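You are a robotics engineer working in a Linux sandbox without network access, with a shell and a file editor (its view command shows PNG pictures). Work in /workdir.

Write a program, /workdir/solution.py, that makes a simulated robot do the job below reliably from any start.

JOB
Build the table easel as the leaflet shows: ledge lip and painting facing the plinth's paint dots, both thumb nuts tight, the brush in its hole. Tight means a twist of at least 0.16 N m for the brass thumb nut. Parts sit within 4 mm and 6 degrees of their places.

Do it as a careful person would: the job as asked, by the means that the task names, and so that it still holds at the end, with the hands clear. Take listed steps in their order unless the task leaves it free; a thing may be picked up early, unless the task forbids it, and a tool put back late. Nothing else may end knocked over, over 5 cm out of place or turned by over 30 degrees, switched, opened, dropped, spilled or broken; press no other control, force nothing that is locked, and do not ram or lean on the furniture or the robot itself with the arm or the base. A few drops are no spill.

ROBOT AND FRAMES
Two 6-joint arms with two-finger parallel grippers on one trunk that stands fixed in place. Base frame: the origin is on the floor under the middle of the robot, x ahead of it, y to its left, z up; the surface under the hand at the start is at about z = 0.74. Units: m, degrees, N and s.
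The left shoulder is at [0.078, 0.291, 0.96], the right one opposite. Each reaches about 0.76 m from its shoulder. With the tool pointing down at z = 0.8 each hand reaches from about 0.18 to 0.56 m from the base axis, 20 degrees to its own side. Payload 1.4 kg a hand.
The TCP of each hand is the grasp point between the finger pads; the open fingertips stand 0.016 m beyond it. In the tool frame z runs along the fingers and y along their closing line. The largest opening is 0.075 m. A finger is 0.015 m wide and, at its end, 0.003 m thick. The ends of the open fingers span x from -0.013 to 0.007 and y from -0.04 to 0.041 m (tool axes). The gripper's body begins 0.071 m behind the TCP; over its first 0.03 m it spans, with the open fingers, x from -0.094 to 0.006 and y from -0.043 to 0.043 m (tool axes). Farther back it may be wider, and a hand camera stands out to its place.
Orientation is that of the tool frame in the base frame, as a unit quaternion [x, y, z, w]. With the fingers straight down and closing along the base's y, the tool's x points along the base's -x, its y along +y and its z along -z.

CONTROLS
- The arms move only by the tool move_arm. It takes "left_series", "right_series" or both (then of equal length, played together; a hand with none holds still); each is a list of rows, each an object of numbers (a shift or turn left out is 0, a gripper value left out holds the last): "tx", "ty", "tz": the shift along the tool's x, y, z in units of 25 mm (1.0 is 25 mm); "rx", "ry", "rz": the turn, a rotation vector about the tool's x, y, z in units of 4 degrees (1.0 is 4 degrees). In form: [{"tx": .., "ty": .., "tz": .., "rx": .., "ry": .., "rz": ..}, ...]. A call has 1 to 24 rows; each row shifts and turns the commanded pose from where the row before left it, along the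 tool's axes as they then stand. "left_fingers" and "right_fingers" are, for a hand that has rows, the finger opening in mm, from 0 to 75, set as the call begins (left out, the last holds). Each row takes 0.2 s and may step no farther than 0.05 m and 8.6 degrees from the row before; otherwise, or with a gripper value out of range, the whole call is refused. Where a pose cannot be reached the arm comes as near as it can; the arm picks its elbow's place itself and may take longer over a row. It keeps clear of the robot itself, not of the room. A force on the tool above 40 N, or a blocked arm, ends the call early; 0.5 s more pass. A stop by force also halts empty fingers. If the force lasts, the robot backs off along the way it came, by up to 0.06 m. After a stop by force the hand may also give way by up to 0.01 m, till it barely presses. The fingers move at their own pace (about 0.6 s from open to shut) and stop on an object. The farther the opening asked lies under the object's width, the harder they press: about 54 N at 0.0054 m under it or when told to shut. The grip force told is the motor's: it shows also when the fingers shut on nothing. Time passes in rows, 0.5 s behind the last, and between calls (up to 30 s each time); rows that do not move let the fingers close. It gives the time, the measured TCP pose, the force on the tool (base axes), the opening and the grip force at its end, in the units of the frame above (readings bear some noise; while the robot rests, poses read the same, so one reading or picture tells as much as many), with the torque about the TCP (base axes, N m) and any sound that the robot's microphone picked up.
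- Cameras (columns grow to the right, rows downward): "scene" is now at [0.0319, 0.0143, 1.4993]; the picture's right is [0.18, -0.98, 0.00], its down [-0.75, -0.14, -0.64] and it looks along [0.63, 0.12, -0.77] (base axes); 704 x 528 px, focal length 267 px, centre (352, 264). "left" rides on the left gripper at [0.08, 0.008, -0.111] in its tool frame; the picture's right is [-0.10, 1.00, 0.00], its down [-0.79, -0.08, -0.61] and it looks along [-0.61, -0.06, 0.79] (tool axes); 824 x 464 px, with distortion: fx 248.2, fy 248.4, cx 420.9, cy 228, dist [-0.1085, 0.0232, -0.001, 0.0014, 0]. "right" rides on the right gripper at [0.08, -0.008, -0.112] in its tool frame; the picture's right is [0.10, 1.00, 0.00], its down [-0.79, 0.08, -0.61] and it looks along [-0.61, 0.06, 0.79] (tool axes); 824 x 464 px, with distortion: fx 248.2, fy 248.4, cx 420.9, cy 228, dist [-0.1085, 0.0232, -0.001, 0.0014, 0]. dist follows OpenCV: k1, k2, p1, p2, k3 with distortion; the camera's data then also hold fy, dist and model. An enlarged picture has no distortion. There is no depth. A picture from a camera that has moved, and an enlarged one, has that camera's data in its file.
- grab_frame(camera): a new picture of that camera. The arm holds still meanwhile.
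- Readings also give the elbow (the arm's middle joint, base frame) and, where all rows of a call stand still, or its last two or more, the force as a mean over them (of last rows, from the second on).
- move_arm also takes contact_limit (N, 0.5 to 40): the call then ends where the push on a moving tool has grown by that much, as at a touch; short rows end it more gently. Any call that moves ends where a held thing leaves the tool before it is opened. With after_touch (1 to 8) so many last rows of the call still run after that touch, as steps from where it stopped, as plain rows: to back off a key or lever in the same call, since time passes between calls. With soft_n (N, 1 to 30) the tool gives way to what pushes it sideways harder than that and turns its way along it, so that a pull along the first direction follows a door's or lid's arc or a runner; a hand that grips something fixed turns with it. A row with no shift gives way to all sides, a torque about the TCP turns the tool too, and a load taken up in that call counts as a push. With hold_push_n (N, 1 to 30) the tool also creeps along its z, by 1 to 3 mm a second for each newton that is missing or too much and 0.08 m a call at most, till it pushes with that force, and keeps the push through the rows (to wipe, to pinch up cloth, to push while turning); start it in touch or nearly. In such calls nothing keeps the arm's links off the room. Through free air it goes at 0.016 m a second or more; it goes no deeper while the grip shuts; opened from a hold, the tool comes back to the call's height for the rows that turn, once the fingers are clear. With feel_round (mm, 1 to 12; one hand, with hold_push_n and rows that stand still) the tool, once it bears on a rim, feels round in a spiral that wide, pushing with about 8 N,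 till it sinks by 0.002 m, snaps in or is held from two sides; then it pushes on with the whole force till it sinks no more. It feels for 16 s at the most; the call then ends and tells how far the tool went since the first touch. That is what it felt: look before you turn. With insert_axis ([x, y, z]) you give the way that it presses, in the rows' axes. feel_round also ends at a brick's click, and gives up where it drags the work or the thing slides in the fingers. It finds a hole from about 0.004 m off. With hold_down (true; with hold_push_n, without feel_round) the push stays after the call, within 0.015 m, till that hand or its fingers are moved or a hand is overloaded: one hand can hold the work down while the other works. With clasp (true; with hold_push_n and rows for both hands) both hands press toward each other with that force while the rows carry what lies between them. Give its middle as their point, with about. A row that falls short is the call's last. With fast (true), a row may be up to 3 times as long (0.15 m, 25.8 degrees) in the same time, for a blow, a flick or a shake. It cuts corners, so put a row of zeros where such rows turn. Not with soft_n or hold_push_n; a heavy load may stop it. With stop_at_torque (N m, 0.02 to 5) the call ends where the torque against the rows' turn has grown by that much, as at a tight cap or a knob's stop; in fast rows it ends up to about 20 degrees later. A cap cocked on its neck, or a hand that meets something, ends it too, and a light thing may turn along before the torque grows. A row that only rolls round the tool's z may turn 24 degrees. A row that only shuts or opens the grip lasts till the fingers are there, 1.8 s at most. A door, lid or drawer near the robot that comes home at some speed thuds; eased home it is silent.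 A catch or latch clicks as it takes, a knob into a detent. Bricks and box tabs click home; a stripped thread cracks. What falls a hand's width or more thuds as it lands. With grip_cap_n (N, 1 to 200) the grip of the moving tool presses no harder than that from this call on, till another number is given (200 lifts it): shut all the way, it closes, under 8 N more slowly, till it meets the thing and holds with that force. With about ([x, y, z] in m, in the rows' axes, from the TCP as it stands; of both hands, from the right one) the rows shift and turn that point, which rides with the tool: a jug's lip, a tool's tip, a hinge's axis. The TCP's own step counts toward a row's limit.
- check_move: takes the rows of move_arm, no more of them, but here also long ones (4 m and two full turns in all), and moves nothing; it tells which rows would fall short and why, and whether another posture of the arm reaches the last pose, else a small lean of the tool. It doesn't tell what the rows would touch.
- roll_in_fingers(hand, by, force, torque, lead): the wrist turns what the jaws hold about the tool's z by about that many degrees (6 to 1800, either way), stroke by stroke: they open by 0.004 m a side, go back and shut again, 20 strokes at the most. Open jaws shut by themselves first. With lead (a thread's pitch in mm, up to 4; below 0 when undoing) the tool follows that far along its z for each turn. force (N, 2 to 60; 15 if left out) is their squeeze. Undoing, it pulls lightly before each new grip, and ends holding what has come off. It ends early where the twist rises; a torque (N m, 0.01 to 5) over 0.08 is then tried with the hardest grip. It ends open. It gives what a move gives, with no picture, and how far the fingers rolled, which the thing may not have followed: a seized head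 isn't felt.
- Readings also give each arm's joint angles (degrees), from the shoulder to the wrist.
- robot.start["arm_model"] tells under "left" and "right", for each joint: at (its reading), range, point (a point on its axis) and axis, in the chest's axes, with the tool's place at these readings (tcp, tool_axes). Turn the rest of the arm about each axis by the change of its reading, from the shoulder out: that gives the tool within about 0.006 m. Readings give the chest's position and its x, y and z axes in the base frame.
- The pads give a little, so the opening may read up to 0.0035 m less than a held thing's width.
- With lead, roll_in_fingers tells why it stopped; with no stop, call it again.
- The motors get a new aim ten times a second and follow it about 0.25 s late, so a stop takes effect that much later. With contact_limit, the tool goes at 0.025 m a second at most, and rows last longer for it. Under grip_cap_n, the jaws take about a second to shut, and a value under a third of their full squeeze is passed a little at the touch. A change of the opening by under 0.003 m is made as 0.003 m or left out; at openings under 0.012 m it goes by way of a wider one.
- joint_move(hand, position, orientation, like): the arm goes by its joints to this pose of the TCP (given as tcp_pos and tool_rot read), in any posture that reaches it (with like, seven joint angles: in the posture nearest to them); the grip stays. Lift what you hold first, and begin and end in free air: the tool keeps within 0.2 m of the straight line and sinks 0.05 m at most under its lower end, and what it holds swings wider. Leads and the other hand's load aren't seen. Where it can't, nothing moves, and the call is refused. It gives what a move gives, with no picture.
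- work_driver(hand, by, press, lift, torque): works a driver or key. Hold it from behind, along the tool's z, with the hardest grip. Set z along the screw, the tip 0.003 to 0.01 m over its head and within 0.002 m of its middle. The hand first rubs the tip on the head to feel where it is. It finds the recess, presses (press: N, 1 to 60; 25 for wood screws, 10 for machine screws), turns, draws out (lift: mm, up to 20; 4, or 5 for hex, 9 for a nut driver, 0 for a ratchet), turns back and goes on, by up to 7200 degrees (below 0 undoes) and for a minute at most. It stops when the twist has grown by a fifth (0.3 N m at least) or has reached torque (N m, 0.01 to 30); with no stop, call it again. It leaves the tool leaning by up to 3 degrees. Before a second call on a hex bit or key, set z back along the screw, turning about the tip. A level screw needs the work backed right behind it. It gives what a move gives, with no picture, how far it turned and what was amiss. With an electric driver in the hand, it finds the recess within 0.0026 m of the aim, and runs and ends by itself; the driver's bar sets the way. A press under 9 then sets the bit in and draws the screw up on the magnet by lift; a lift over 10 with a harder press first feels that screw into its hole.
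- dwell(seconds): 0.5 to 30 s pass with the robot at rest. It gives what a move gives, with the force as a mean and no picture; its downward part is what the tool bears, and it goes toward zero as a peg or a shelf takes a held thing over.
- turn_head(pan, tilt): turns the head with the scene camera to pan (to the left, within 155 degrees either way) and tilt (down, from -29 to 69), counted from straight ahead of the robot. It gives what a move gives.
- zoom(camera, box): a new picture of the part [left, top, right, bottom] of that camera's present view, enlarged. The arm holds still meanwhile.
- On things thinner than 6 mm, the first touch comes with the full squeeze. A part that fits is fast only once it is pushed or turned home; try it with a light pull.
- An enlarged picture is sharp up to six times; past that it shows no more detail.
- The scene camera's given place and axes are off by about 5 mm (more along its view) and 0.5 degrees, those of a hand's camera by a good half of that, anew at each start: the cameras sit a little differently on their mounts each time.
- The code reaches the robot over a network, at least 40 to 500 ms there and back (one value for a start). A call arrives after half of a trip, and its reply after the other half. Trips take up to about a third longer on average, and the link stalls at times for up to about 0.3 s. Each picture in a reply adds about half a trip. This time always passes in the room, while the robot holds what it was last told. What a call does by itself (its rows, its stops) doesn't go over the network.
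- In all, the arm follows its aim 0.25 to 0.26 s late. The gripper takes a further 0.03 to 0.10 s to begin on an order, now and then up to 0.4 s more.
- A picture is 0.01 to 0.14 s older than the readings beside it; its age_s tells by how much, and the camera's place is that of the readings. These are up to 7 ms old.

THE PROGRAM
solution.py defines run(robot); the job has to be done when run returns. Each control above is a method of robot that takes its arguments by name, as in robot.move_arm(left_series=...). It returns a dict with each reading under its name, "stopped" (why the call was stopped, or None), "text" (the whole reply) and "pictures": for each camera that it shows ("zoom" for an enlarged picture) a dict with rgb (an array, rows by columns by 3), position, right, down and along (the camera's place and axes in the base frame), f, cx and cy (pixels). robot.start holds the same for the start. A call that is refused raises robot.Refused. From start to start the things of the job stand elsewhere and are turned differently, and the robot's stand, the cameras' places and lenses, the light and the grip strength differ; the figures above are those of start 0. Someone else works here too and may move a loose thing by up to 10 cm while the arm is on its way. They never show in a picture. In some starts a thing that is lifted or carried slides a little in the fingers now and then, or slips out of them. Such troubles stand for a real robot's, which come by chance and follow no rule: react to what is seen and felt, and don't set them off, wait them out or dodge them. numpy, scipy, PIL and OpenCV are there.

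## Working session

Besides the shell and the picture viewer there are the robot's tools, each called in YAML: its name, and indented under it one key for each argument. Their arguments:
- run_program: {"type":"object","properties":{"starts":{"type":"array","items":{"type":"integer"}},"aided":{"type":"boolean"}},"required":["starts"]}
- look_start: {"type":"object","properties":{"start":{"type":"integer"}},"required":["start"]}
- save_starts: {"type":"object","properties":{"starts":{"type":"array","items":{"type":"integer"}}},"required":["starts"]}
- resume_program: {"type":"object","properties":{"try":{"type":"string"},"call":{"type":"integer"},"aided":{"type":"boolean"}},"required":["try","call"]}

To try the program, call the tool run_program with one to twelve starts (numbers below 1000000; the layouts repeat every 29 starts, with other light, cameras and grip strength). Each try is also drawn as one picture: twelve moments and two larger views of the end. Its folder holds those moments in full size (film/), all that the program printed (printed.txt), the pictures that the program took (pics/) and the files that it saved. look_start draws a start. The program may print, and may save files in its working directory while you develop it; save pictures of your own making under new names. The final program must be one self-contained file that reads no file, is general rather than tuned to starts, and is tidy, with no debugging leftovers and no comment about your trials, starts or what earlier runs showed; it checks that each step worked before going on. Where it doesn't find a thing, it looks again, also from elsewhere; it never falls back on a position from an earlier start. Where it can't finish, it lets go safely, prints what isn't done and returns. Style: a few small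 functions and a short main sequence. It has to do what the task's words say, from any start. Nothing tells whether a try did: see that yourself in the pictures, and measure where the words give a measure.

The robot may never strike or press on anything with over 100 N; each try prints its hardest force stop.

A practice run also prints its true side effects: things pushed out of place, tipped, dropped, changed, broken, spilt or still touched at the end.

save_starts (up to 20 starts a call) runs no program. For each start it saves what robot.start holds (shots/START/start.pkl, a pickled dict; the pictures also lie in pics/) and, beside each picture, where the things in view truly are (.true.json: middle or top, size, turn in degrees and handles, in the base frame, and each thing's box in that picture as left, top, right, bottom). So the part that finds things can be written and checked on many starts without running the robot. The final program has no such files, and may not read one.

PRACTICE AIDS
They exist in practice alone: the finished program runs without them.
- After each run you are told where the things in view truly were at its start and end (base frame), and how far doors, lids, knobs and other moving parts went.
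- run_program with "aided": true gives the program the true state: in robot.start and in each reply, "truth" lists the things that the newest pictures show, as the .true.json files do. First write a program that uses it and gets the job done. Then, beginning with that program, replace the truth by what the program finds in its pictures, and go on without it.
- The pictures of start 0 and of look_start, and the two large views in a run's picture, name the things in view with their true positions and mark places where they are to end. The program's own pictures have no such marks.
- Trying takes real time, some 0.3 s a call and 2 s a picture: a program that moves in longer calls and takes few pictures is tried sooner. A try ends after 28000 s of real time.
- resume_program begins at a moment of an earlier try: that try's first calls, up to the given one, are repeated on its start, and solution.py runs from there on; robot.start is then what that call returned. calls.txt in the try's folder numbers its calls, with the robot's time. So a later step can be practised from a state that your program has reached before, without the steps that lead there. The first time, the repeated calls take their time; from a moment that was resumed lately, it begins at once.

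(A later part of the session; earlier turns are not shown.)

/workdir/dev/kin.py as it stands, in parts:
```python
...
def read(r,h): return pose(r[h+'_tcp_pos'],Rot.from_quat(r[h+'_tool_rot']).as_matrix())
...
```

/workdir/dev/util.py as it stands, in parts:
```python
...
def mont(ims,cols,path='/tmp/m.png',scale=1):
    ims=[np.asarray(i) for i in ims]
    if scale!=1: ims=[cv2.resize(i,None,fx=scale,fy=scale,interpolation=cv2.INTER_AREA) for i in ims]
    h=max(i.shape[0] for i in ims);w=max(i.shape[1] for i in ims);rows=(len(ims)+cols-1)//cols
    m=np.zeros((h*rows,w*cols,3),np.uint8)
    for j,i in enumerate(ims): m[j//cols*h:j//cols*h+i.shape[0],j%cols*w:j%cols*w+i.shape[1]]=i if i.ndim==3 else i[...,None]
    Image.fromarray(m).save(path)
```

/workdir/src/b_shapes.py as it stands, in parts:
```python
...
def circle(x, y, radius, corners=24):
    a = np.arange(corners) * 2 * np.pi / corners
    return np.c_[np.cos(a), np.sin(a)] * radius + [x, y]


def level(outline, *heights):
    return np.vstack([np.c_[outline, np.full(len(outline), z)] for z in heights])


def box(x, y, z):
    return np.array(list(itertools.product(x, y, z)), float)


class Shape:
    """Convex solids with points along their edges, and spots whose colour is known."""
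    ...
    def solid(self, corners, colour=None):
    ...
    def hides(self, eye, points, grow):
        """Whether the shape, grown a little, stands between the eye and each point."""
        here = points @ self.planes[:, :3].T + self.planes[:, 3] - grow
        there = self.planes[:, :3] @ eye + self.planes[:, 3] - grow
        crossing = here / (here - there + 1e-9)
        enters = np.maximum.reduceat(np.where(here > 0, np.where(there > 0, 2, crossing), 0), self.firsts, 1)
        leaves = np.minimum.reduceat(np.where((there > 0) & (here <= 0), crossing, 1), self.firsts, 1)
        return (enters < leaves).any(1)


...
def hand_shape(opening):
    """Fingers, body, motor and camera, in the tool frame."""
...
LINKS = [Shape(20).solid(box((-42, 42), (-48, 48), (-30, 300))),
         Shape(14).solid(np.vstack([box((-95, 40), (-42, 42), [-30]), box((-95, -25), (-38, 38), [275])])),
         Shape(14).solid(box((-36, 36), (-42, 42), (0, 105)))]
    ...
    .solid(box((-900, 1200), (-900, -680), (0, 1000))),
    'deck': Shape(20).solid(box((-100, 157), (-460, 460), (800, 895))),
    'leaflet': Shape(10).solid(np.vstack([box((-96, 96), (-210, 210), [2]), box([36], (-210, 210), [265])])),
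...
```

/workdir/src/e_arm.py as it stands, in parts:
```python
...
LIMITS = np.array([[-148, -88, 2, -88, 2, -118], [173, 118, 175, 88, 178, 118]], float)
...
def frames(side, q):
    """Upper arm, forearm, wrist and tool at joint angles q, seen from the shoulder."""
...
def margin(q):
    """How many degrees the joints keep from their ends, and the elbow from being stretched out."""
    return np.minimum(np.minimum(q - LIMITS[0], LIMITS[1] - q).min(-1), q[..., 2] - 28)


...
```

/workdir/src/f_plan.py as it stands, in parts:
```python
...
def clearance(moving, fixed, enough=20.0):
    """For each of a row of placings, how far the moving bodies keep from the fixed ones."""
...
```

```bash
cd /workdir; cat src/g_bench.py src/z_debug.py dev/e1.py dev/off.py dev/util.py dev/build.sh; ls runs/008_start0
```

```text
# ---------------------------------------------------------------- looking

PARTS = ['canvas', 'brush', 'clamp bar', 'ledge', 'rail', 'upright', 'upright', 'spacer', 'spacer', 'nut', 'nut']
PARK = {'left': shift(280, 480, 1120) @ pointing(35, 65)[0], 'right': shift(300, -360, 1120) @ pointing(-10, 65)[0]}
IN_HAND = np.array([2.5, 0.4, 2.5, 0.8, 3, 0.8])  # how a held part may lie, in the tool's axes
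NUDGED = np.array([1.0, 1.0, 0, 0, 0, 0.4])


def flat(T, height):
    return shift(T[0, 3], T[1, 3], height) @ turn('z', yaw(T))


class Bench:
    """The robot, the things before it, and the ways of looking at them."""

    def __init__(self, robot):
        self.robot, self.arms = robot, [Arm(robot, 'left'), Arm(robot, 'right')]
        self.lenses = {name: Lens(picture) for name, picture in robot.start['pictures'].items()}
        self.head = Thing('scene').put(camera_pose(robot.start['pictures']['scene']), [5, 5, 8, 0.5, 0.5, 0.5])
        self.plinth, self.parts = Thing('plinth'), [Thing(kind) for kind in PARTS]
        self.things = [self.plinth, Thing('deck').put(UP, np.zeros(6))] + self.parts

    def bodies(self, *but):
        """The shapes and poses of all that is known, but for the given things and arms."""
        things = [(t.shape, t.pose()) for t in self.things if t.base is not None and t not in but]
        return things + [body for arm in self.arms if arm not in but for body in arm.bodies(arm.q)]

    def screens(self, thing):
        """What may hide the thing from a camera, each with a margin."""
        return [(shape, T, 12 if shape in LINKS else 1 if shape in SHAPES.values() else 2.5)
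                for shape, T in self.bodies(thing) if shape is not SHAPES['room']]

    def look(self, camera, *things, points=None):
        """A new picture, enlarged to show the things or the points."""
        if things:
            points = np.vstack([apply(thing.pose(), thing.shape.points) for thing in things])
        if points is None:
            picture = self.robot.grab_frame(camera=camera.kind)['pictures'][camera.kind]
        else:
            lens, points = self.lenses[camera.kind], apply(inv(camera.pose()), points)
            box = lens.box(points, 8 + 10 * lens.focal[0] / np.median(abs(points[:, 2])))
            picture = self.robot.zoom(camera=camera.kind, box=box)['pictures']['zoom']
        arm = camera.parent
        if arm:
            arm.note(joint_angles(arm.side, inv(arm.shoulder) @ camera_pose(picture) @ inv(arm.mount)))
        return View(picture, camera)

    def observe(self, thing, view, enough=0.5, tries=2):
        """Corrects the belief by where the thing shows in the view. Only the plinth calibrates the robot."""
        robot = np.concatenate([self.head.slots] + [np.r_[arm.slots[:15], arm.camera.slots] for arm in self.arms])
        expected, H = belief.predict(view.camera, thing)
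        doubt, screens, best = H @ belief.P @ H.T + spread([0.3] * 6), self.screens(thing), (0,)
        for _ in range(tries):
            best = max(best, sighting(view, thing, expected, doubt, screens), key=lambda seen: seen[0])
            if best[0] > enough + 0.25:
                break
        return best[0] > enough and belief.update(view.camera, thing, *best[1:], [] if thing is self.plinth else robot)

    def go(self, arm, q, **options):
        arm.follow(route(arm, q, self.bodies(arm, arm.held)), 24 if arm.held else 36, **options)

    def park(self, *arms):
        for arm in arms:
            q = arm.solve(PARK[arm.name])[0]
            if abs(q - arm.q).max() > 8:
                self.go(arm, q)

    def tiles(self):
        return [self.look(self.head, points=box((170, 790), (y - 240, y + 240), [TABLE + 20]))
                for y in (-340, -80, 180, 460)]

    def find(self, things, views):
        for thing in things:
            search(thing, views, (480, 50), 620, self.screens(thing))

    def survey(self):
        """Finds the plinth, the parts and what else stands on the table."""
        self.park(*self.arms)
        views = self.tiles()
        self.find([self.plinth], views)
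        if self.plinth.base is None:
            raise Trouble('the plinth was not found')
        self.plinth.put(flat(self.plinth.pose(), TABLE + 26), [20, 20, 0, 0, 0, 3])
        self.observe(self.plinth, self.look(self.head, self.plinth))
        self.things.append(Thing('room').put(flat(self.plinth.pose(), TABLE), np.zeros(6)))
        self.find(self.parts[:7], views)
        whole, (canvas, brush) = self.look(self.head), self.parts[:2]
        for kind, anchor, sigma in (('bar board', canvas, (4, 4, 2)), ('upright board', brush, (4, 4, 5)),
                                    ('leaflet', self.plinth, (25, 40, 8))):
            if anchor.base is not None:
                T = flat(anchor.pose(), TABLE) @ shift(295 * (kind == 'leaflet'))
                T[:3, :3] = (anchor if anchor is canvas else self.plinth).pose()[:3, :3]
                self.things.append(Thing(kind).put(flat(T, TABLE), [*sigma[:2], 0, 0, 0, sigma[2]]))
                self.observe(self.things[-1], whole, 0.45, 4)
        self.find(self.parts[7:], views)

    def viewpoints(self, arm, target, count):
        """Joint angles, far apart from each other, from which the hand's camera sees the target from a safe height."""
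        tools = (shift(*(target + rng.uniform([-220, -240, 130], [40, 240, 250], (3000, 3))).T)
                 @ turn('z', rng.uniform(-130, 130, 3000)) @ turn('y', rng.uniform(130, 200, 3000))
                 @ turn('x', rng.uniform(-20, 20, 3000)))
        q, room = arm.solve(tools)
        x, y, z = apply(inv(tools @ arm.mount), target[None])[:, 0].T
        q = q[(room > 8) & (abs(x) < 0.7 * z) & (y < -0.1 * z) & (y > -0.55 * z) & (z < 380)][:200]
        q = q[clearance(arm.bodies(q), self.bodies(arm), 60.0) > 55]
        chosen = list(q[np.argsort(abs(q[:, 5]))[:1]])
        while len(chosen) < min(count, len(q)):
            chosen.append(q[norm((q[:, None] - chosen) * [1, 1, 1, 1, 1, 0.4], axis=-1).min(1).argmax()])
        return sorted(chosen, key=lambda joints: joints[5])

    def calibrate(self, arm):
        """Learns the arm's errors from pictures of the plinth."""
        arm.fingers(75)
        good = 0
        for q in self.viewpoints(arm, self.plinth.pose()[:3, 3], 8):
            self.go(arm, q)
            arm.send([q])
            good += self.observe(self.plinth, self.look(arm.camera), 0.6, 10)
        self.park(arm)
        if good < 4:
            raise Trouble(f'the {arm.name} hand could not be calibrated')



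# ======== DEBUG ========
import pickle, time, os, sys, traceback
np.set_printoptions(precision=1, suppress=True, linewidth=200)
LOG = open('log.txt', 'w', buffering=1); ST = dict(calls=0, t=0, pics=0, truth=None, n=0)
def log(*a): print('[%d %.0fs]' % (ST['calls'], ST['t']), *a, file=LOG)
class Spy:
    def __init__(s, r): s.r = r; s.start = r.start; s.Refused = r.Refused
    def __getattr__(s, n):
        def f(**k):
            out = getattr(s.r, n)(**k); ST['calls'] += 1; ST['t'] = out.get('time_s', ST['t'])
            if out.get('pictures'): ST['pic'] = list(out['pictures'].values())[0]; ST['truth'] = out.get('truth')
            odd = {a: b for a, b in out.items() if not a.startswith(('left_', 'right_', 'chest', 'head', 'left joints', 'right joints')) and a not in ('text', 'time_s', 'pictures', 'truth', 'stopped') and n == 'move_arm'}
            if odd or out.get('stopped'): log('   REPLY', n, out.get('stopped'), odd)
            return out
        return f
_vi = View.__init__
def _v(self, picture, camera):
    _vi(self, picture, camera); self.im = picture['rgb'].copy(); ST['pics'] += 1; self.no = ST['pics']; self.pic = picture
View.__init__ = _v
_sg = sighting
def sighting(view, thing, T, cov, bodies):
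    out = _sg(view, thing, T, cov, bodies); ST.setdefault('sg', []).append((out, view, T, bodies)); return out
def _draw(view, thing, T, bodies, col):
    e = thing.shape.edges[showing(thing.shape.edges, T)]; e = e[sight_test(view, thing.shape, bodies)(T, e[:, 0])]
    for x, y in view.pixels(apply(T, e[:, 0])): cv2.circle(view.im, (int(x * 16), int(y * 16)), 12, col, -1, cv2.LINE_AA, 4)
    cv2.imwrite('v%03d.jpg' % view.no, view.im[..., ::-1])
def _data(view, thing, out, bodies):
    here = inv(view.camera.pose())
    with open('fits.pkl', 'ab') as f: pickle.dump((view.no, thing.kind, view.camera.kind, out, {k: v for k, v in view.pic.items() if k != 'rgb'}, view.camera.parent.q if view.camera.parent else None, thing.parent is not None and thing.parent is view.camera.parent, view.camera.pose(), thing.pose()), f)
_ob = Bench.observe
def _o(self, thing, view, *a, **k):
    ST['sg'] = []; before = thing.pose(); ok = _ob(self, thing, view, *a, **k)
    out, _, T, bodies = max(ST['sg'], key=lambda s: s[0][0]); d = untwist(inv(T) @ out[1])
    d = np.r_[before[:3, :3] @ d[:3], before[:3, :3] @ d[3:]]
    log('  obs', thing.kind, view.camera.kind, 'v%d' % view.no, 'OK' if ok else 'FAIL', '%.2f' % out[0], d, 'sd', np.sqrt(np.diag(out[2])).clip(0, 99), '->', thing.pose()[:3, 3])
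    if not ok: _draw(view, thing, T, bodies, (0, 255, 255))
    _draw(view, thing, out[1], bodies, (255, 0, 255) if ok else (255, 0, 0)); _data(view, thing, out, bodies); return ok
Bench.observe = _o
_se = search
def search(thing, views, centre, reach, bodies, *a, **k):
    ST['sg'] = []; sc = _se(thing, views, centre, reach, bodies, *a, **k)
    log('  search', thing.kind, views[0].camera.kind, 'v%d' % views[0].no, '%.2f' % sc, None if thing.base is None else untwist(thing.pose()))
    if thing.base is not None:
        for v in views: _draw(v, thing, inv(v.camera.pose()) @ thing.pose(), bodies, (255, 0, 255))
    return sc
_st = Arm.settle
def _s(self, T, *a, **k):
    c = ST['calls']; r = _st(self, T, *a, **k); log('  settle', ST['calls'] - c, (self.pose() - T)[:3, 3], untwist(inv(T) @ self.pose())[3:], 'droop', self.droop); return r
Arm.settle = _s
def save(bench, name):
    th = lambda t: None if t is None else t.name if isinstance(t, Arm) else bench.things.index(t)
    S = dict(x=belief.x, P=belief.P, things=[(t.kind, t.slots, t.base, th(t.parent), {k: v for k, v in vars(t).items() if k not in ('kind', 'slots', 'base', 'parent', 'shape')}) for t in bench.things], head=(bench.head.slots, bench.head.base), lenses={k: vars(v) for k, v in bench.lenses.items()},
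             arms=[{**{k: v for k, v in vars(a).items() if k not in ('robot', 'camera', 'held')}, 'cam': (a.camera.slots, a.camera.base), 'held': th(a.held)} for a in bench.arms], calls=ST['calls'],
             extra={k: v for k, v in vars(bench).items() if isinstance(v, (np.ndarray, float, int))})
    pickle.dump(S, open(name + '.state', 'wb')); log('SAVED', name)
def restore(cls, robot, path):
    S = pickle.load(open(path, 'rb')); b = cls.__new__(cls); b.robot = robot; belief.x, belief.P = S['x'], S['P']; ST['calls'] = S['calls']; vars(b).update(S['extra'])
    def mk(kind, slots, base, parent=None):
        t = Thing.__new__(Thing); t.kind, t.shape, t.slots, t.base, t.parent = kind, SHAPES.get(kind), slots, base, parent; return t
    b.things = [mk(*t[:3]) for t in S['things']]; b.head = mk('scene', *S['head']); b.arms = []; b.lenses = {}
    for k, v in S['lenses'].items(): b.lenses[k] = Lens.__new__(Lens); vars(b.lenses[k]).update(v)
    for d in S['arms']:
        a = Arm.__new__(Arm); vars(a).update(d); a.robot = robot; a.camera = mk(a.name, *d['cam'], a); a.held = None if d['held'] is None else b.things[d['held']]; b.arms.append(a)
    for t, d in zip(b.things, S['things']): t.parent = None if d[3] is None else b.arms[d[3] == 'right'] if isinstance(d[3], str) else b.things[d[3]]; vars(t).update(d[4])
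    b.plinth, b.parts = b.things[0], b.things[2:2 + len(PARTS)]
    return b
def run(robot):
    robot=Spy(robot);t0=time.process_time()
    try:
        b=Bench(robot);b.survey();log('cpu',time.process_time()-t0)
        for a in b.arms: b.calibrate(a);log(a.name,belief.x[a.slots],belief.x[a.camera.slots])
        log('head',belief.x[b.head.slots],b.plinth.pose()[:3,3]);save(b,'cal');log('cpu',time.process_time()-t0)
        a=b.arms[1]
        for k in range(3):
            T=shift(b.plinth.pose()[0,3]-40+30*k,b.plinth.pose()[1,3]-60,860+20*k)@pointing(40*k,25+10*k)[0]
            b.go(a,a.solve(T)[0]);log('go',(a.pose()-T)[:3,3]);a.settle(T)
            T=shift(z=-25)@T;a.line(T,5);log('line',(a.pose()-T)[:3,3]);a.settle(T)
            b.observe(b.plinth,b.look(a.camera,b.plinth))
    except Exception: log(traceback.format_exc());print('EXC')
from util import *
import time
for f in sorted(glob.glob('/workdir/src/[a-f]_*.py')): exec(compile(open(f).read(),f,'exec'))
def campose(p): return pose(np.array(p['position'])*1000,Rotation.from_matrix(np.array([p['right'],p['down'],p['along']]).T))
KIND={'assembly leaflet':'leaflet','easel plinth':'plinth','easel upright':'upright','square spacer':'spacer','easel ledge':'ledge','painted canvas':'canvas','grooved clamp bar':'clamp bar','top rail':'rail','brass thumb nut':'nut','chubby brush':'brush','ledge board':'bar board','upright board':'upright board'}
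def truth(ts):
    out=[]
    for t in ts:
        k=KIND.get(t['name'])
        if not k: continue
        c=np.array(t['centre'])*1000;T=shift(*c)@turn('z',t['yaw']+90)
        if k=='plinth': T=T@shift(z=13)
        if k=='ledge': T=T@shift(11,0,-2)
        if 'board' in k: T[2,3]=740;T=T@(shift(131) if 'bar' in k else shift(120,-60))
        if k=='upright': T=T@turn('x',90)
        out.append((k,T,t))
    return out
def draw(im,view,shape,T,col=(255,0,255),s=1):
    e=shape.edges[showing(shape.edges,T)];e=e[~shape.hides(inv(T)[:3,3],e[:,0],-.3)]
    for x,y in (view.pixels(apply(T,e[:,0]))+.5)*s-.5:
        if abs(x)+abs(y)<9999: cv2.circle(im,(int(x*16),int(y*16)),10,col,-1,cv2.LINE_AA,4)
def sight(view,shape):
    def f(T,pts,own=True):
        ok=view.holds(view.pixels(apply(T,pts)))
        return ok&~shape.hides(inv(T)[:3,3],pts,-.3) if own else ok
    return f
import sys,json,pickle,glob,os
sys.path.insert(0,'/workdir/dev')
import numpy as np, cv2
from PIL import Image
np.set_printoptions(precision=2,suppress=True,linewidth=170)
def loadpic(path):
    d=json.load(open(path.replace('.png','.json')))
    d['rgb']=np.array(Image.open(path).convert('RGB'))
    return d
def proj(p,X):
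    R=np.array([p['right'],p['down'],p['along']]); c=(X-np.array(p['position']))@R.T
    x,y=c[...,0]/c[...,2],c[...,1]/c[...,2]
    if 'dist' in p:
        k1,k2,p1,p2,k3=p['dist'];r=x*x+y*y;g=1+k1*r+k2*r*r
        x,y=x*g+2*p1*x*y+p2*(r+2*x*x),y*g+p1*(r+2*y*y)+2*p2*x*y
    return np.stack([p['f']*x+p['cx'],p.get('fy',p['f'])*y+p['cy']],-1)
def ortho(p,c,z,hx,hy,res=0.00025):
    xs=c[0]+np.arange(hx,-hx,-res);ys=c[1]+np.arange(hy,-hy,-res)
    X=np.stack([*np.meshgrid(xs,ys,indexing='ij'),np.full((len(xs),len(ys)),z)],-1)
    u=proj(p,X).astype(np.float32)
    return cv2.remap(p['rgb'],u[...,0],u[...,1],cv2.INTER_CUBIC)
def mont(ims,cols,path='/tmp/m.png',scale=1):
    ims=[np.asarray(i) for i in ims]
    if scale!=1: ims=[cv2.resize(i,None,fx=scale,fy=scale,interpolation=cv2.INTER_AREA) for i in ims]
    h=max(i.shape[0] for i in ims);w=max(i.shape[1] for i in ims);rows=(len(ims)+cols-1)//cols
    m=np.zeros((h*rows,w*cols,3),np.uint8)
    for j,i in enumerate(ims): m[j//cols*h:j//cols*h+i.shape[0],j%cols*w:j%cols*w+i.shape[1]]=i if i.ndim==3 else i[...,None]
    Image.fromarray(m).save(path)
#!/bin/bash
cd /workdir/src; cat [a-y]_*.py z_debug.py ${1:+../dev/$1} > ../solution.py; python3 -m py_compile ../solution.py && wc -l ../solution.py
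calls.txt
film
film.png
fits.pkl
log.txt
pics
printed.txt
solution.py
v001.jpg
v002.jpg
v003.jpg
v004.jpg
v005.jpg
v006.jpg
v007.jpg
v008.jpg
v009.jpg
v010.jpg
v011.jpg
v012.jpg
v013.jpg
v014.jpg
```

```bash
cd /workdir/dev; export OMP_NUM_THREADS=1 OPENBLAS_NUM_THREADS=1; python3 -c "
from util import *
mont([Image.open('/workdir/runs/008_start0/v%03d.jpg'%i) for i in range(7,13)],2)
"; cat ../runs/008_start0/calls.txt | cut -c1-200 | head -20; ls ../runs/008_start0/pics | head -30
```

```text
1 3.2 s move_arm
2 6.1 s move_arm
3 6.2 s zoom
4 6.5 s zoom
5 6.7 s zoom
6 7.0 s zoom
7 7.8 s zoom
8 12.2 s grab_frame
9 15.4 s move_arm
10 19.9 s move_arm
11 20.7 s move_arm
12 20.8 s grab_frame
13 24.2 s move_arm
14 25.1 s move_arm
15 25.2 s grab_frame
16 28.2 s move_arm
17 29.0 s move_arm
18 29.1 s grab_frame
19 31.7 s move_arm
20 32.5 s move_arm
000_left.json
000_left.png
000_right.json
000_right.png
000_scene.json
000_scene.png
004_zoom.json
004_zoom.png
005_zoom.json
005_zoom.png
006_zoom.json
006_zoom.png
007_zoom.json
007_zoom.png
008_zoom.json
008_zoom.png
009_scene.json
009_scene.png
014_left.json
014_left.png
018_left.json
018_left.png
021_left.json
021_left.png
025_left.json
025_left.png
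028_left.json
028_left.png
032_left.json
032_left.png
```

View /tmp/m.png

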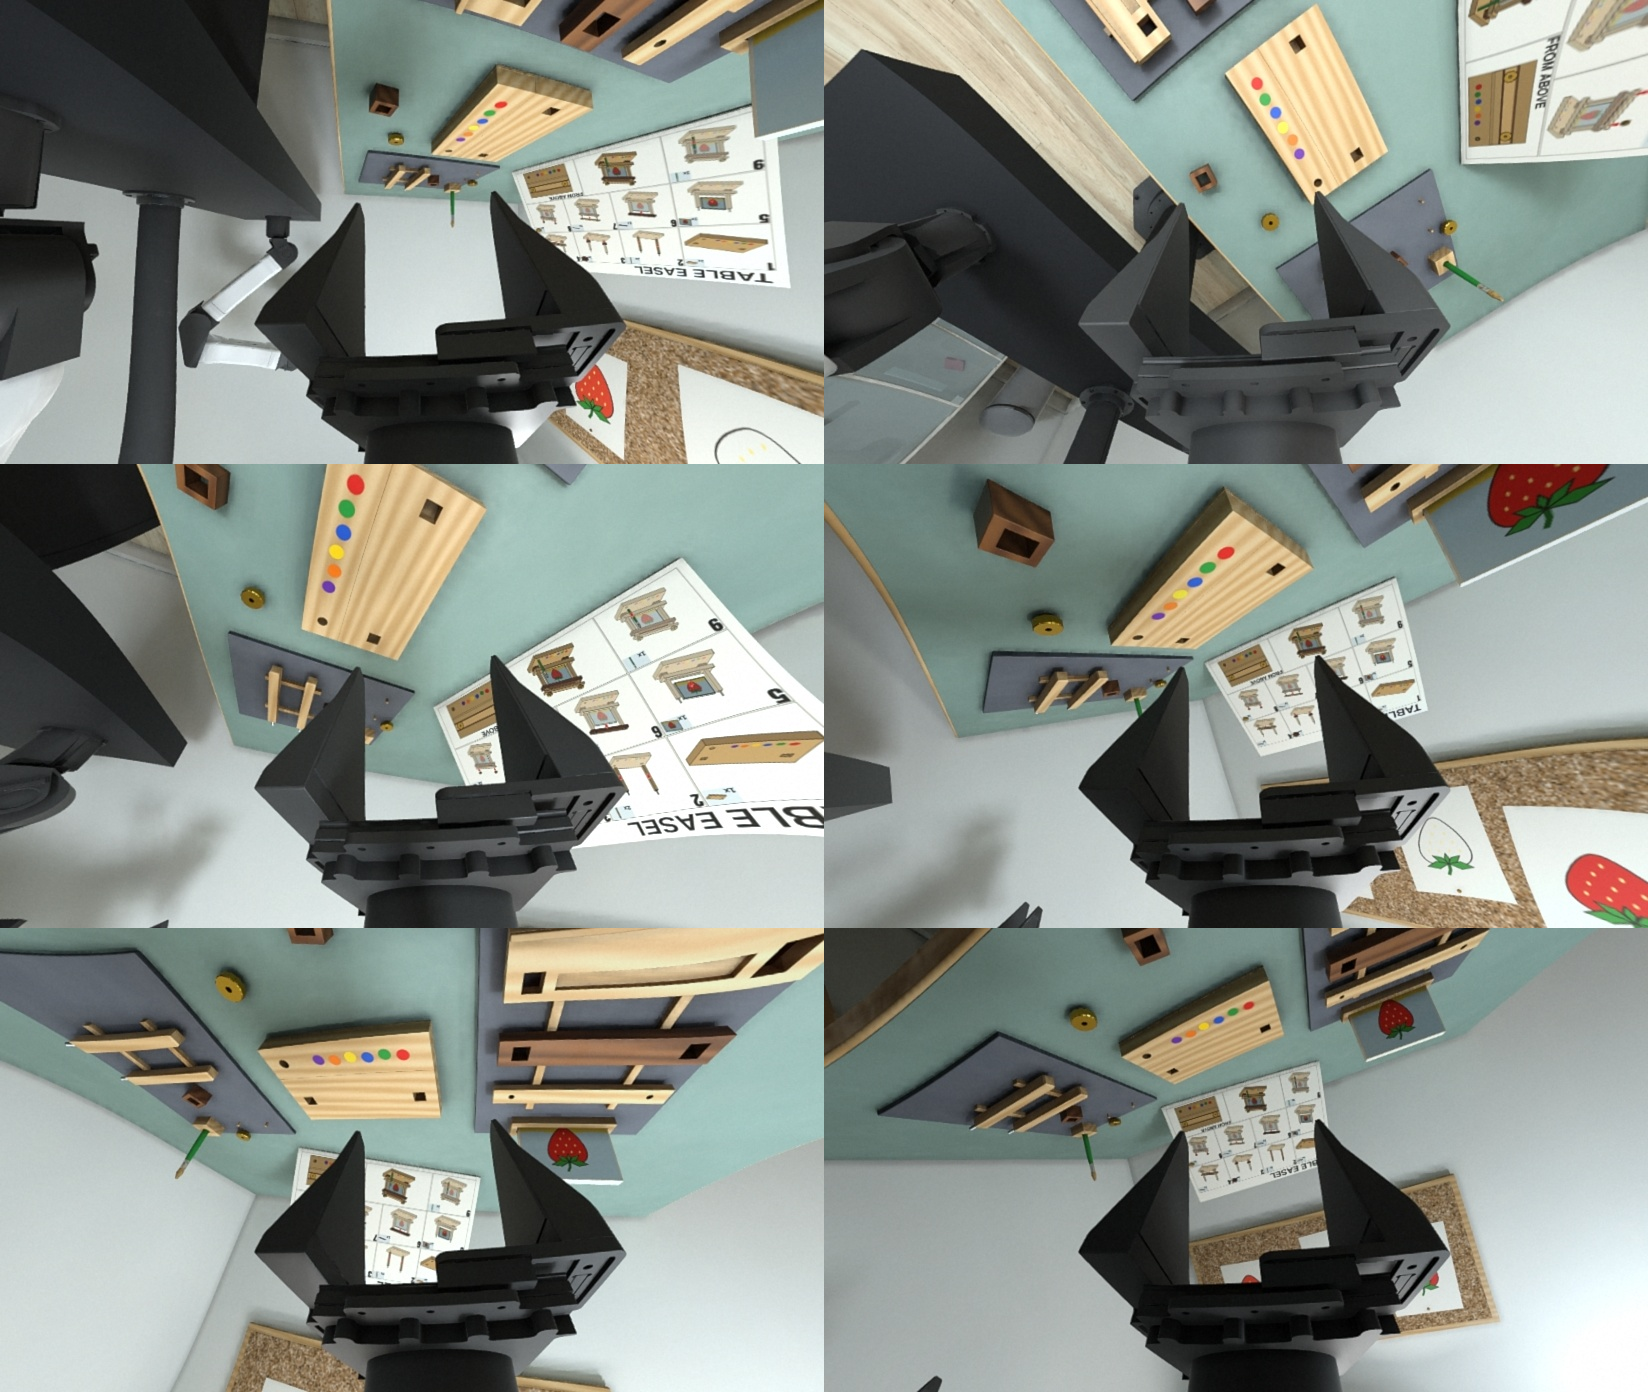

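```bash
cd /workdir/src; python3 - <<'E'
import re
s=open('b_shapes.py').read()
s=s.replace("return (enters < leaves).any(1)","return ((enters < leaves) & (leaves < 1)).any(1)")
open('b_shapes.py','w').write(s)
E
grep -n "move_arm\|REPLY" ../runs/008_start6/log.txt | head; cat ../dev/kin.py | head -50; cat ../runs/008_start6/printed.txt | head; python3 - <<'E'
import pickle,numpy as np
np.set_printoptions(precision=1,suppress=True,linewidth=150)
f=open('/workdir/runs/008_start6/fits.pkl','rb')
while True:
    try: r=pickle.load(f)
    except EOFError: break
    if r[5] is not None: print(r[0],r[5],r[7][:3,3])
E
```

```text
22:[22 39s]    REPLY move_arm None {'left hand out of reach, approached as far as the arm can': "row 6 (row 6: the arm would meet the robot's body; short by 0.011 m and 3.0 degrees)"}
import numpy as np
from scipy.spatial.transform import Rotation as Rot
SIDE = {'left': -1.0, 'right': 1.0}
LIMITS = np.array([[-148, 173], [-88, 118], [2, 175], [-88, 88], [2, 178], [-118, 118]], float)
UPPER, FORE, FORE_BEND, WRIST, HAND = 0.264, np.hypot(0.245, 0.06), np.arctan2(0.06, 0.245), 0.074, np.array([0.044, 0, 0.1664])
def rot(axis, deg):
    v = np.eye(3)['xyz'.index(axis)] if isinstance(axis, str) else np.asarray(axis, float)/np.linalg.norm(axis)
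    return Rot.from_rotvec(v*np.radians(deg)).as_matrix()
def pose(p=(0,0,0), R=None):
    T = np.eye(4); T[:3,3] = p
    if R is not None: T[:3,:3] = R
    return T
inv=np.linalg.inv
def fk(hand, q):
    s = SIDE[hand]; a2, a3, a4 = np.radians(np.cumsum(q[1:4]))
    a3 -= FORE_BEND
    r = 0.02 + UPPER*np.sin(a2) + FORE*np.sin(a3) + WRIST*np.sin(a4)
    z = 0.96 + UPPER*np.cos(a2) + FORE*np.cos(a3) + WRIST*np.cos(a4)
    A = rot('z', s*q[0])
    R = A @ rot('y', np.degrees(a4)) @ rot('x', s*(q[4]-90)) @ rot('z', s*q[5])
    return pose(np.array([0.06, -0.3*s, z]) + A[:,0]*r + R@HAND, R)
def ik(hand, T):
    """joint angles, margin(deg)"""
    s = SIDE[hand]; R = T[:3,:3]
    w = T[:3,3] - R@HAND - [0.06, -0.3*s, 0.96]
    a = np.arctan2(w[1], w[0])
    c, n = np.cos(a), np.sin(a)
    M = np.array([[c,n,0],[-n,c,0],[0,0,1]])@R
    p = np.arctan2(M[0,2], M[2,2]) % (2*np.pi)
    b = -np.arcsin(np.clip(M[1,2],-1,1)); roll = np.arctan2(M[1,0], M[1,1])
    r = np.hypot(w[0], w[1]) - 0.02 - WRIST*np.sin(p); z = w[2] - WRIST*np.cos(p)
    k = (r*r+z*z-UPPER**2-FORE**2)/(2*UPPER*FORE)
    e = np.arccos(np.clip(k,-1,1))
    a2 = np.arctan2(r, z) - np.arctan2(FORE*np.sin(e), UPPER+FORE*np.cos(e))
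    q = np.degrees([s*a, a2, e+FORE_BEND, p-a2-e-FORE_BEND, s*b+np.pi/2, s*roll])
    m = min((q-LIMITS[:,0]).min(), (LIMITS[:,1]-q).min(), np.degrees(e)-20 if k<1 else -20-100*(k-1))
    return q, m
def tool(p, heading=0., tilt=0., spin=0.):
    return pose(p, rot('z',heading)@rot('y',180-tilt)@rot('z',spin))
def delta(A,B):
    return B[:3,3]-A[:3,3], np.degrees(Rot.from_matrix(B[:3,:3]@A[:3,:3].T).as_rotvec())
def blend(A,B,t):
    d,w=delta(A,B)
    return pose(A[:3,3]+d*t, Rot.from_rotvec(np.radians(w*t)).as_matrix()@A[:3,:3])
def row(A,B):
    D=inv(A)@B
    v=np.r_[D[:3,3]/0.025, np.degrees(Rot.from_matrix(D[:3,:3]).as_rotvec())/4]
    return dict(zip(('tx','ty','tz','rx','ry','rz'),map(float,v)))
def read(r,h): return pose(r[h+'_tcp_pos'],Rot.from_quat(r[h+'_tool_rot']).as_matrix())
def joints(r,h): return np.array(r[h+'_joint angles'])[[0,1,3,4,5,6]]
EXC
7 [ -8.9  -4.2 120.2  74.3  44.8 -91.9] [273.4 382.1 970.9]
8 [ 22.8  34.4  68.4  76.6  81.2 -81.6] [ 484.5  244.6 1035.6]
9 [ 54.4  20.8  88.2  65.6 114.9 -60.6] [ 346.6  113.2 1102.9]
10 [  2.2  -2.1 109.4  50.1  87.7  -0.6] [ 257.8  299.8 1041.7]
```

View /workdir/runs/008_start6/film.png

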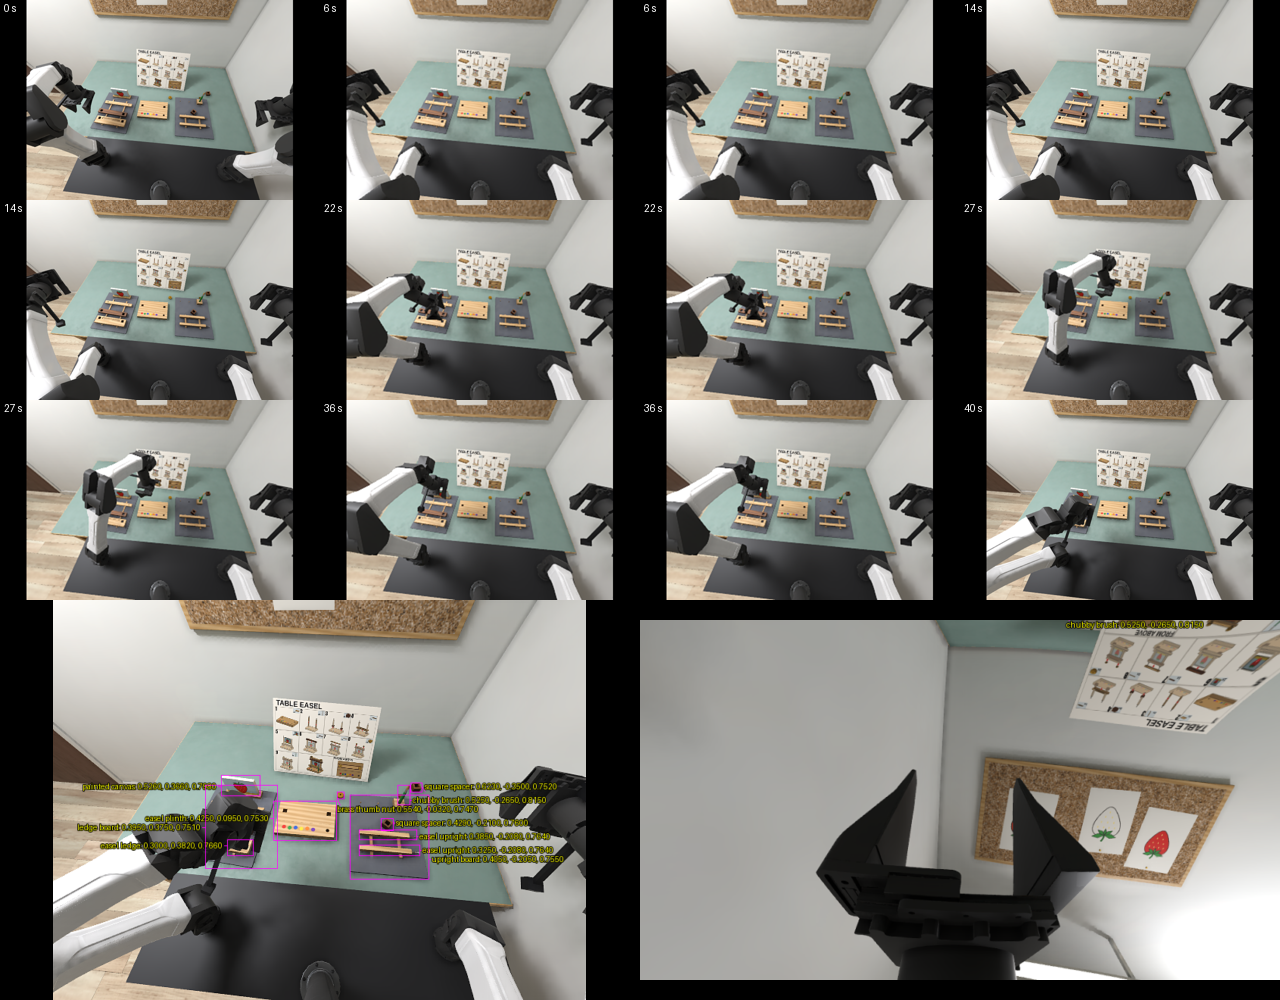

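```bash
cd /workdir/dev; export OMP_NUM_THREADS=1 OPENBLAS_NUM_THREADS=1; cat > t3.py <<'E'
from off import *
for q3 in range(90,175,10):
    row=[]
    for q4 in range(0,89,11):
        q=np.array([[0,0,q3,q4,q5,q6] for q5 in range(30,151,15) for q6 in range(-110,111,20)],float)
        F=frames(1,q)
        row.append(clearance([(hand_shape(75),F[-1])],[(LINKS[0],F[0][0])],200.).min())
    print(q3,np.array(row).round())
E
python3 t3.py; python3 -c "
from util import *
p=Image.open('/workdir/runs/008_start6/film/'+sorted(os.listdir('/workdir/runs/008_start6/film'))[-1]);print(p.size,os.listdir('/workdir/runs/008_start6/film'))"
```

```text
90 [161. 158. 151. 140. 125. 110.  91.  74.  56.]
100 [165. 158. 148. 133. 118.  99.  82.  64.  43.]
110 [158. 148. 134. 118. 100.  83.  64.  44.  26.]
120 [140. 127. 111.  93.  76.  58.  37.  19.   5.]
130 [112.  96.  79.  61.  43.  23.   4.  -9. -22.]
140 [ 75.  58.  40.  22.   2. -17. -31. -42. -42.]
150 [ 31.  12.  -5. -23. -40. -42. -42. -42. -42.]
160 [  1.  -8. -16. -26. -38. -42. -42. -42. -42.]
170 [  0.  -8. -13. -22. -29. -33. -38. -42. -42.]
(640, 400) ['11_40s.png', '02_6s.png', '01_6s.png', '07_27s.png', '09_36s.png', '04_14s.png', '00_0s.png', '03_14s.png', '05_22s.png', '06_22s.png', '10_36s.png', '08_27s.png']
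```

```bash
cd /workdir/src; python3 - <<'E'
s=open('e_arm.py').read()
s=s.replace('''    """How many degrees the joints keep from their ends, and the elbow from being stretched out."""
    return np.minimum(np.minimum(q - LIMITS[0], LIMITS[1] - q).min(-1), q[..., 2] - 28)''','''    """How many degrees the joints keep from their ends, and the arm from being stretched out or folded up."""
    elbow = np.minimum(q[..., 2] - 28, 158 - q[..., 2] - 0.45 * q[..., 3])
    return np.minimum(np.minimum(q - LIMITS[0], LIMITS[1] - q).min(-1), elbow)''')
open('e_arm.py','w').write(s)
s=open('b_shapes.py').read()
s=s.replace("""    'deck': Shape(20).solid(box((-100, 157), (-460, 460), (800, 895))),""","""    'deck': Shape(20).solid(box((-100, 157), (-460, 460), (800, 895))).solid(level(circle(65, 300, 70, 8), 895, 1010))
    .solid(level(circle(65, -300, 70, 8), 895, 1010)),""")
open('b_shapes.py','w').write(s)
E
cd ..; dev/build.sh e1.py
```

```text
1077 ../solution.py
```

run_program:
  starts: [0,6,15]

```text
start 0: the program ran to its end; ended at 149 s after 86 calls; force stops 0; side effects: none; picture: runs/009_start0/film.png
truly, at the start (base frame, m): easel upright middle [0.368, -0.175, 0.764], turned -134.0 degrees; square spacer middle [0.298, 0.166, 0.752], turned 79.0 degrees; easel upright middle [0.428, -0.177, 0.764], turned -134.0 degrees; square spacer middle [0.48, -0.169, 0.76], turned -75.0 degrees; easel ledge middle [0.352, 0.435, 0.766], turned -90.0 degrees; painted canvas middle [0.579, 0.435, 0.798], turned -90.0 degrees; grooved clamp bar middle [0.433, 0.435, 0.764], turned -90.0 degrees; top rail middle [0.503, 0.435, 0.761], turned -90.0 degrees; chubby brush middle [0.566, -0.239, 0.815], turned -92.0 degrees; brass thumb nut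 middle [0.337, 0.046, 0.747], turned -134.0 degrees; brass thumb nut middle [0.602, -0.174, 0.755], turned -7.0 degrees; easel plinth middle [0.475, 0.145, 0.753], turned -90.0 degrees; upright board middle [0.448, -0.175, 0.755], turned -92.0 degrees; ledge board middle [0.448, 0.435, 0.751], turned -90.0 degrees
truly, at the end (base frame, m): easel upright middle [0.368, -0.175, 0.764], turned -134.0 degrees; square spacer middle [0.298, 0.166, 0.752], turned 79.0 degrees; easel upright middle [0.428, -0.177, 0.764], turned -134.0 degrees; square spacer middle [0.48, -0.169, 0.76], turned -75.0 degrees; easel ledge middle [0.352, 0.435, 0.766], turned -90.0 degrees; painted canvas middle [0.579, 0.435, 0.798], turned -90.0 degrees; grooved clamp bar middle [0.433, 0.435, 0.764], turned -90.0 degrees; top rail middle [0.503, 0.435, 0.761], turned -90.0 degrees; brass thumb nut middle [0.337, 0.046, 0.747], turned -134.0 degrees; easel plinth middle [0.475, 0.145, 0.753], turned -90.0 degrees; upright board middle [0.448, -0.175, 0.755], turned -92.0 degrees; easel leaflet middle [0.818, 0.096, 0.873], turned -106.0 degrees; ledge board middle [0.448, 0.435, 0.751], turned -90.0 degrees

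start 6: the program ran to its end; ended at 168 s after 85 calls; force stops 0; side effects: none; picture: runs/009_start6/film.png
truly, at the start (base frame, m): easel upright middle [0.325, -0.208, 0.764], turned -101.0 degrees; square spacer middle [0.623, -0.35, 0.752], turned 97.0 degrees; easel upright middle [0.385, -0.208, 0.764], turned -101.0 degrees; square spacer middle [0.429, -0.21, 0.76], turned 51.0 degrees; easel ledge middle [0.3, 0.382, 0.766], turned -94.0 degrees; painted canvas middle [0.526, 0.366, 0.798], turned -94.0 degrees; grooved clamp bar middle [0.367, 0.389, 0.764], turned 85.0 degrees; top rail middle [0.45, 0.371, 0.761], turned -94.0 degrees; chubby brush middle [0.525, -0.265, 0.815], turned -90.0 degrees; brass thumb nut middle [0.554, -0.032, 0.747], turned 63.0 degrees; brass thumb nut middle [0.572, -0.283, 0.752], turned -97.0 degrees; ledge board middle [0.395, 0.375, 0.751], turned -94.0 degrees; upright board middle [0.405, -0.205, 0.755], turned -90.0 degrees; easel plinth middle [0.425, 0.095, 0.753], turned -90.0 degrees
truly, at the end (base frame, m): easel upright middle [0.325, -0.208, 0.764], turned -101.0 degrees; easel upright middle [0.385, -0.208, 0.764], turned -101.0 degrees; square spacer middle [0.429, -0.21, 0.76], turned 51.0 degrees; easel ledge middle [0.3, 0.382, 0.766], turned -94.0 degrees; painted canvas middle [0.526, 0.366, 0.798], turned -94.0 degrees; grooved clamp bar middle [0.367, 0.389, 0.764], turned 85.0 degrees; top rail middle [0.45, 0.371, 0.761], turned -94.0 degrees; chubby brush middle [0.525, -0.265, 0.815], turned -90.0 degrees; brass thumb nut middle [0.554, -0.032, 0.747], turned 63.0 degrees; easel plinth middle [0.425, 0.095, 0.753], turned -90.0 degrees; upright board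 middle [0.405, -0.205, 0.755], turned -90.0 degrees; easel leaflet middle [0.749, 0.056, 0.873], turned -93.0 degrees; ledge board middle [0.395, 0.375, 0.751], turned -94.0 degrees

start 15: the program ran to its end; ended at 168 s after 87 calls; force stops 0; side effects: none; picture: runs/009_start15/film.png
truly, at the start (base frame, m): easel upright middle [0.375, -0.258, 0.764], turned -80.0 degrees; square spacer middle [0.336, -0.154, 0.76], turned -88.0 degrees; easel upright middle [0.435, -0.258, 0.764], turned -80.0 degrees; square spacer middle [0.491, -0.312, 0.76], turned -105.0 degrees; easel ledge middle [0.355, 0.344, 0.766], turned -93.0 degrees; painted canvas middle [0.582, 0.331, 0.798], turned -93.0 degrees; grooved clamp bar middle [0.436, 0.369, 0.764], turned -103.0 degrees; top rail middle [0.506, 0.335, 0.761], turned -93.0 degrees; chubby brush middle [0.575, -0.315, 0.815], turned -90.0 degrees; brass thumb nut middle [0.48, -0.109, 0.747], turned 41.0 degrees; brass thumb nut middle [0.661, -0.29, 0.747], turned 60.0 degrees; easel plinth middle [0.475, 0.045, 0.753], turned -90.0 degrees; upright board middle [0.455, -0.255, 0.755], turned -90.0 degrees; ledge board middle [0.451, 0.338, 0.751], turned -93.0 degrees
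truly, at the end (base frame, m): easel upright middle [0.375, -0.258, 0.764], turned -80.0 degrees; square spacer middle [0.336, -0.154, 0.76], turned -88.0 degrees; easel upright middle [0.435, -0.258, 0.764], turned -80.0 degrees; square spacer middle [0.491, -0.312, 0.76], turned -105.0 degrees; easel ledge middle [0.355, 0.344, 0.766], turned -93.0 degrees; painted canvas middle [0.582, 0.331, 0.798], turned -93.0 degrees; grooved clamp bar middle [0.436, 0.369, 0.764], turned -103.0 degrees; top rail middle [0.506, 0.335, 0.761], turned -93.0 degrees; chubby brush middle [0.575, -0.315, 0.815], turned -90.0 degrees; brass thumb nut middle [0.48, -0.109, 0.747], turned 41.0 degrees; brass thumb nut middle [0.661, -0.29, 0.747], turned 60.0 degrees; easel plinth middle [0.475, 0.045, 0.753], turned -90.0 degrees; upright board middle [0.455, -0.255, 0.755], turned -90.0 degrees; easel leaflet middle [0.788, 0.018, 0.873], turned -93.0 degrees; ledge board middle [0.451, 0.338, 0.751], turned -93.0 degrees
```

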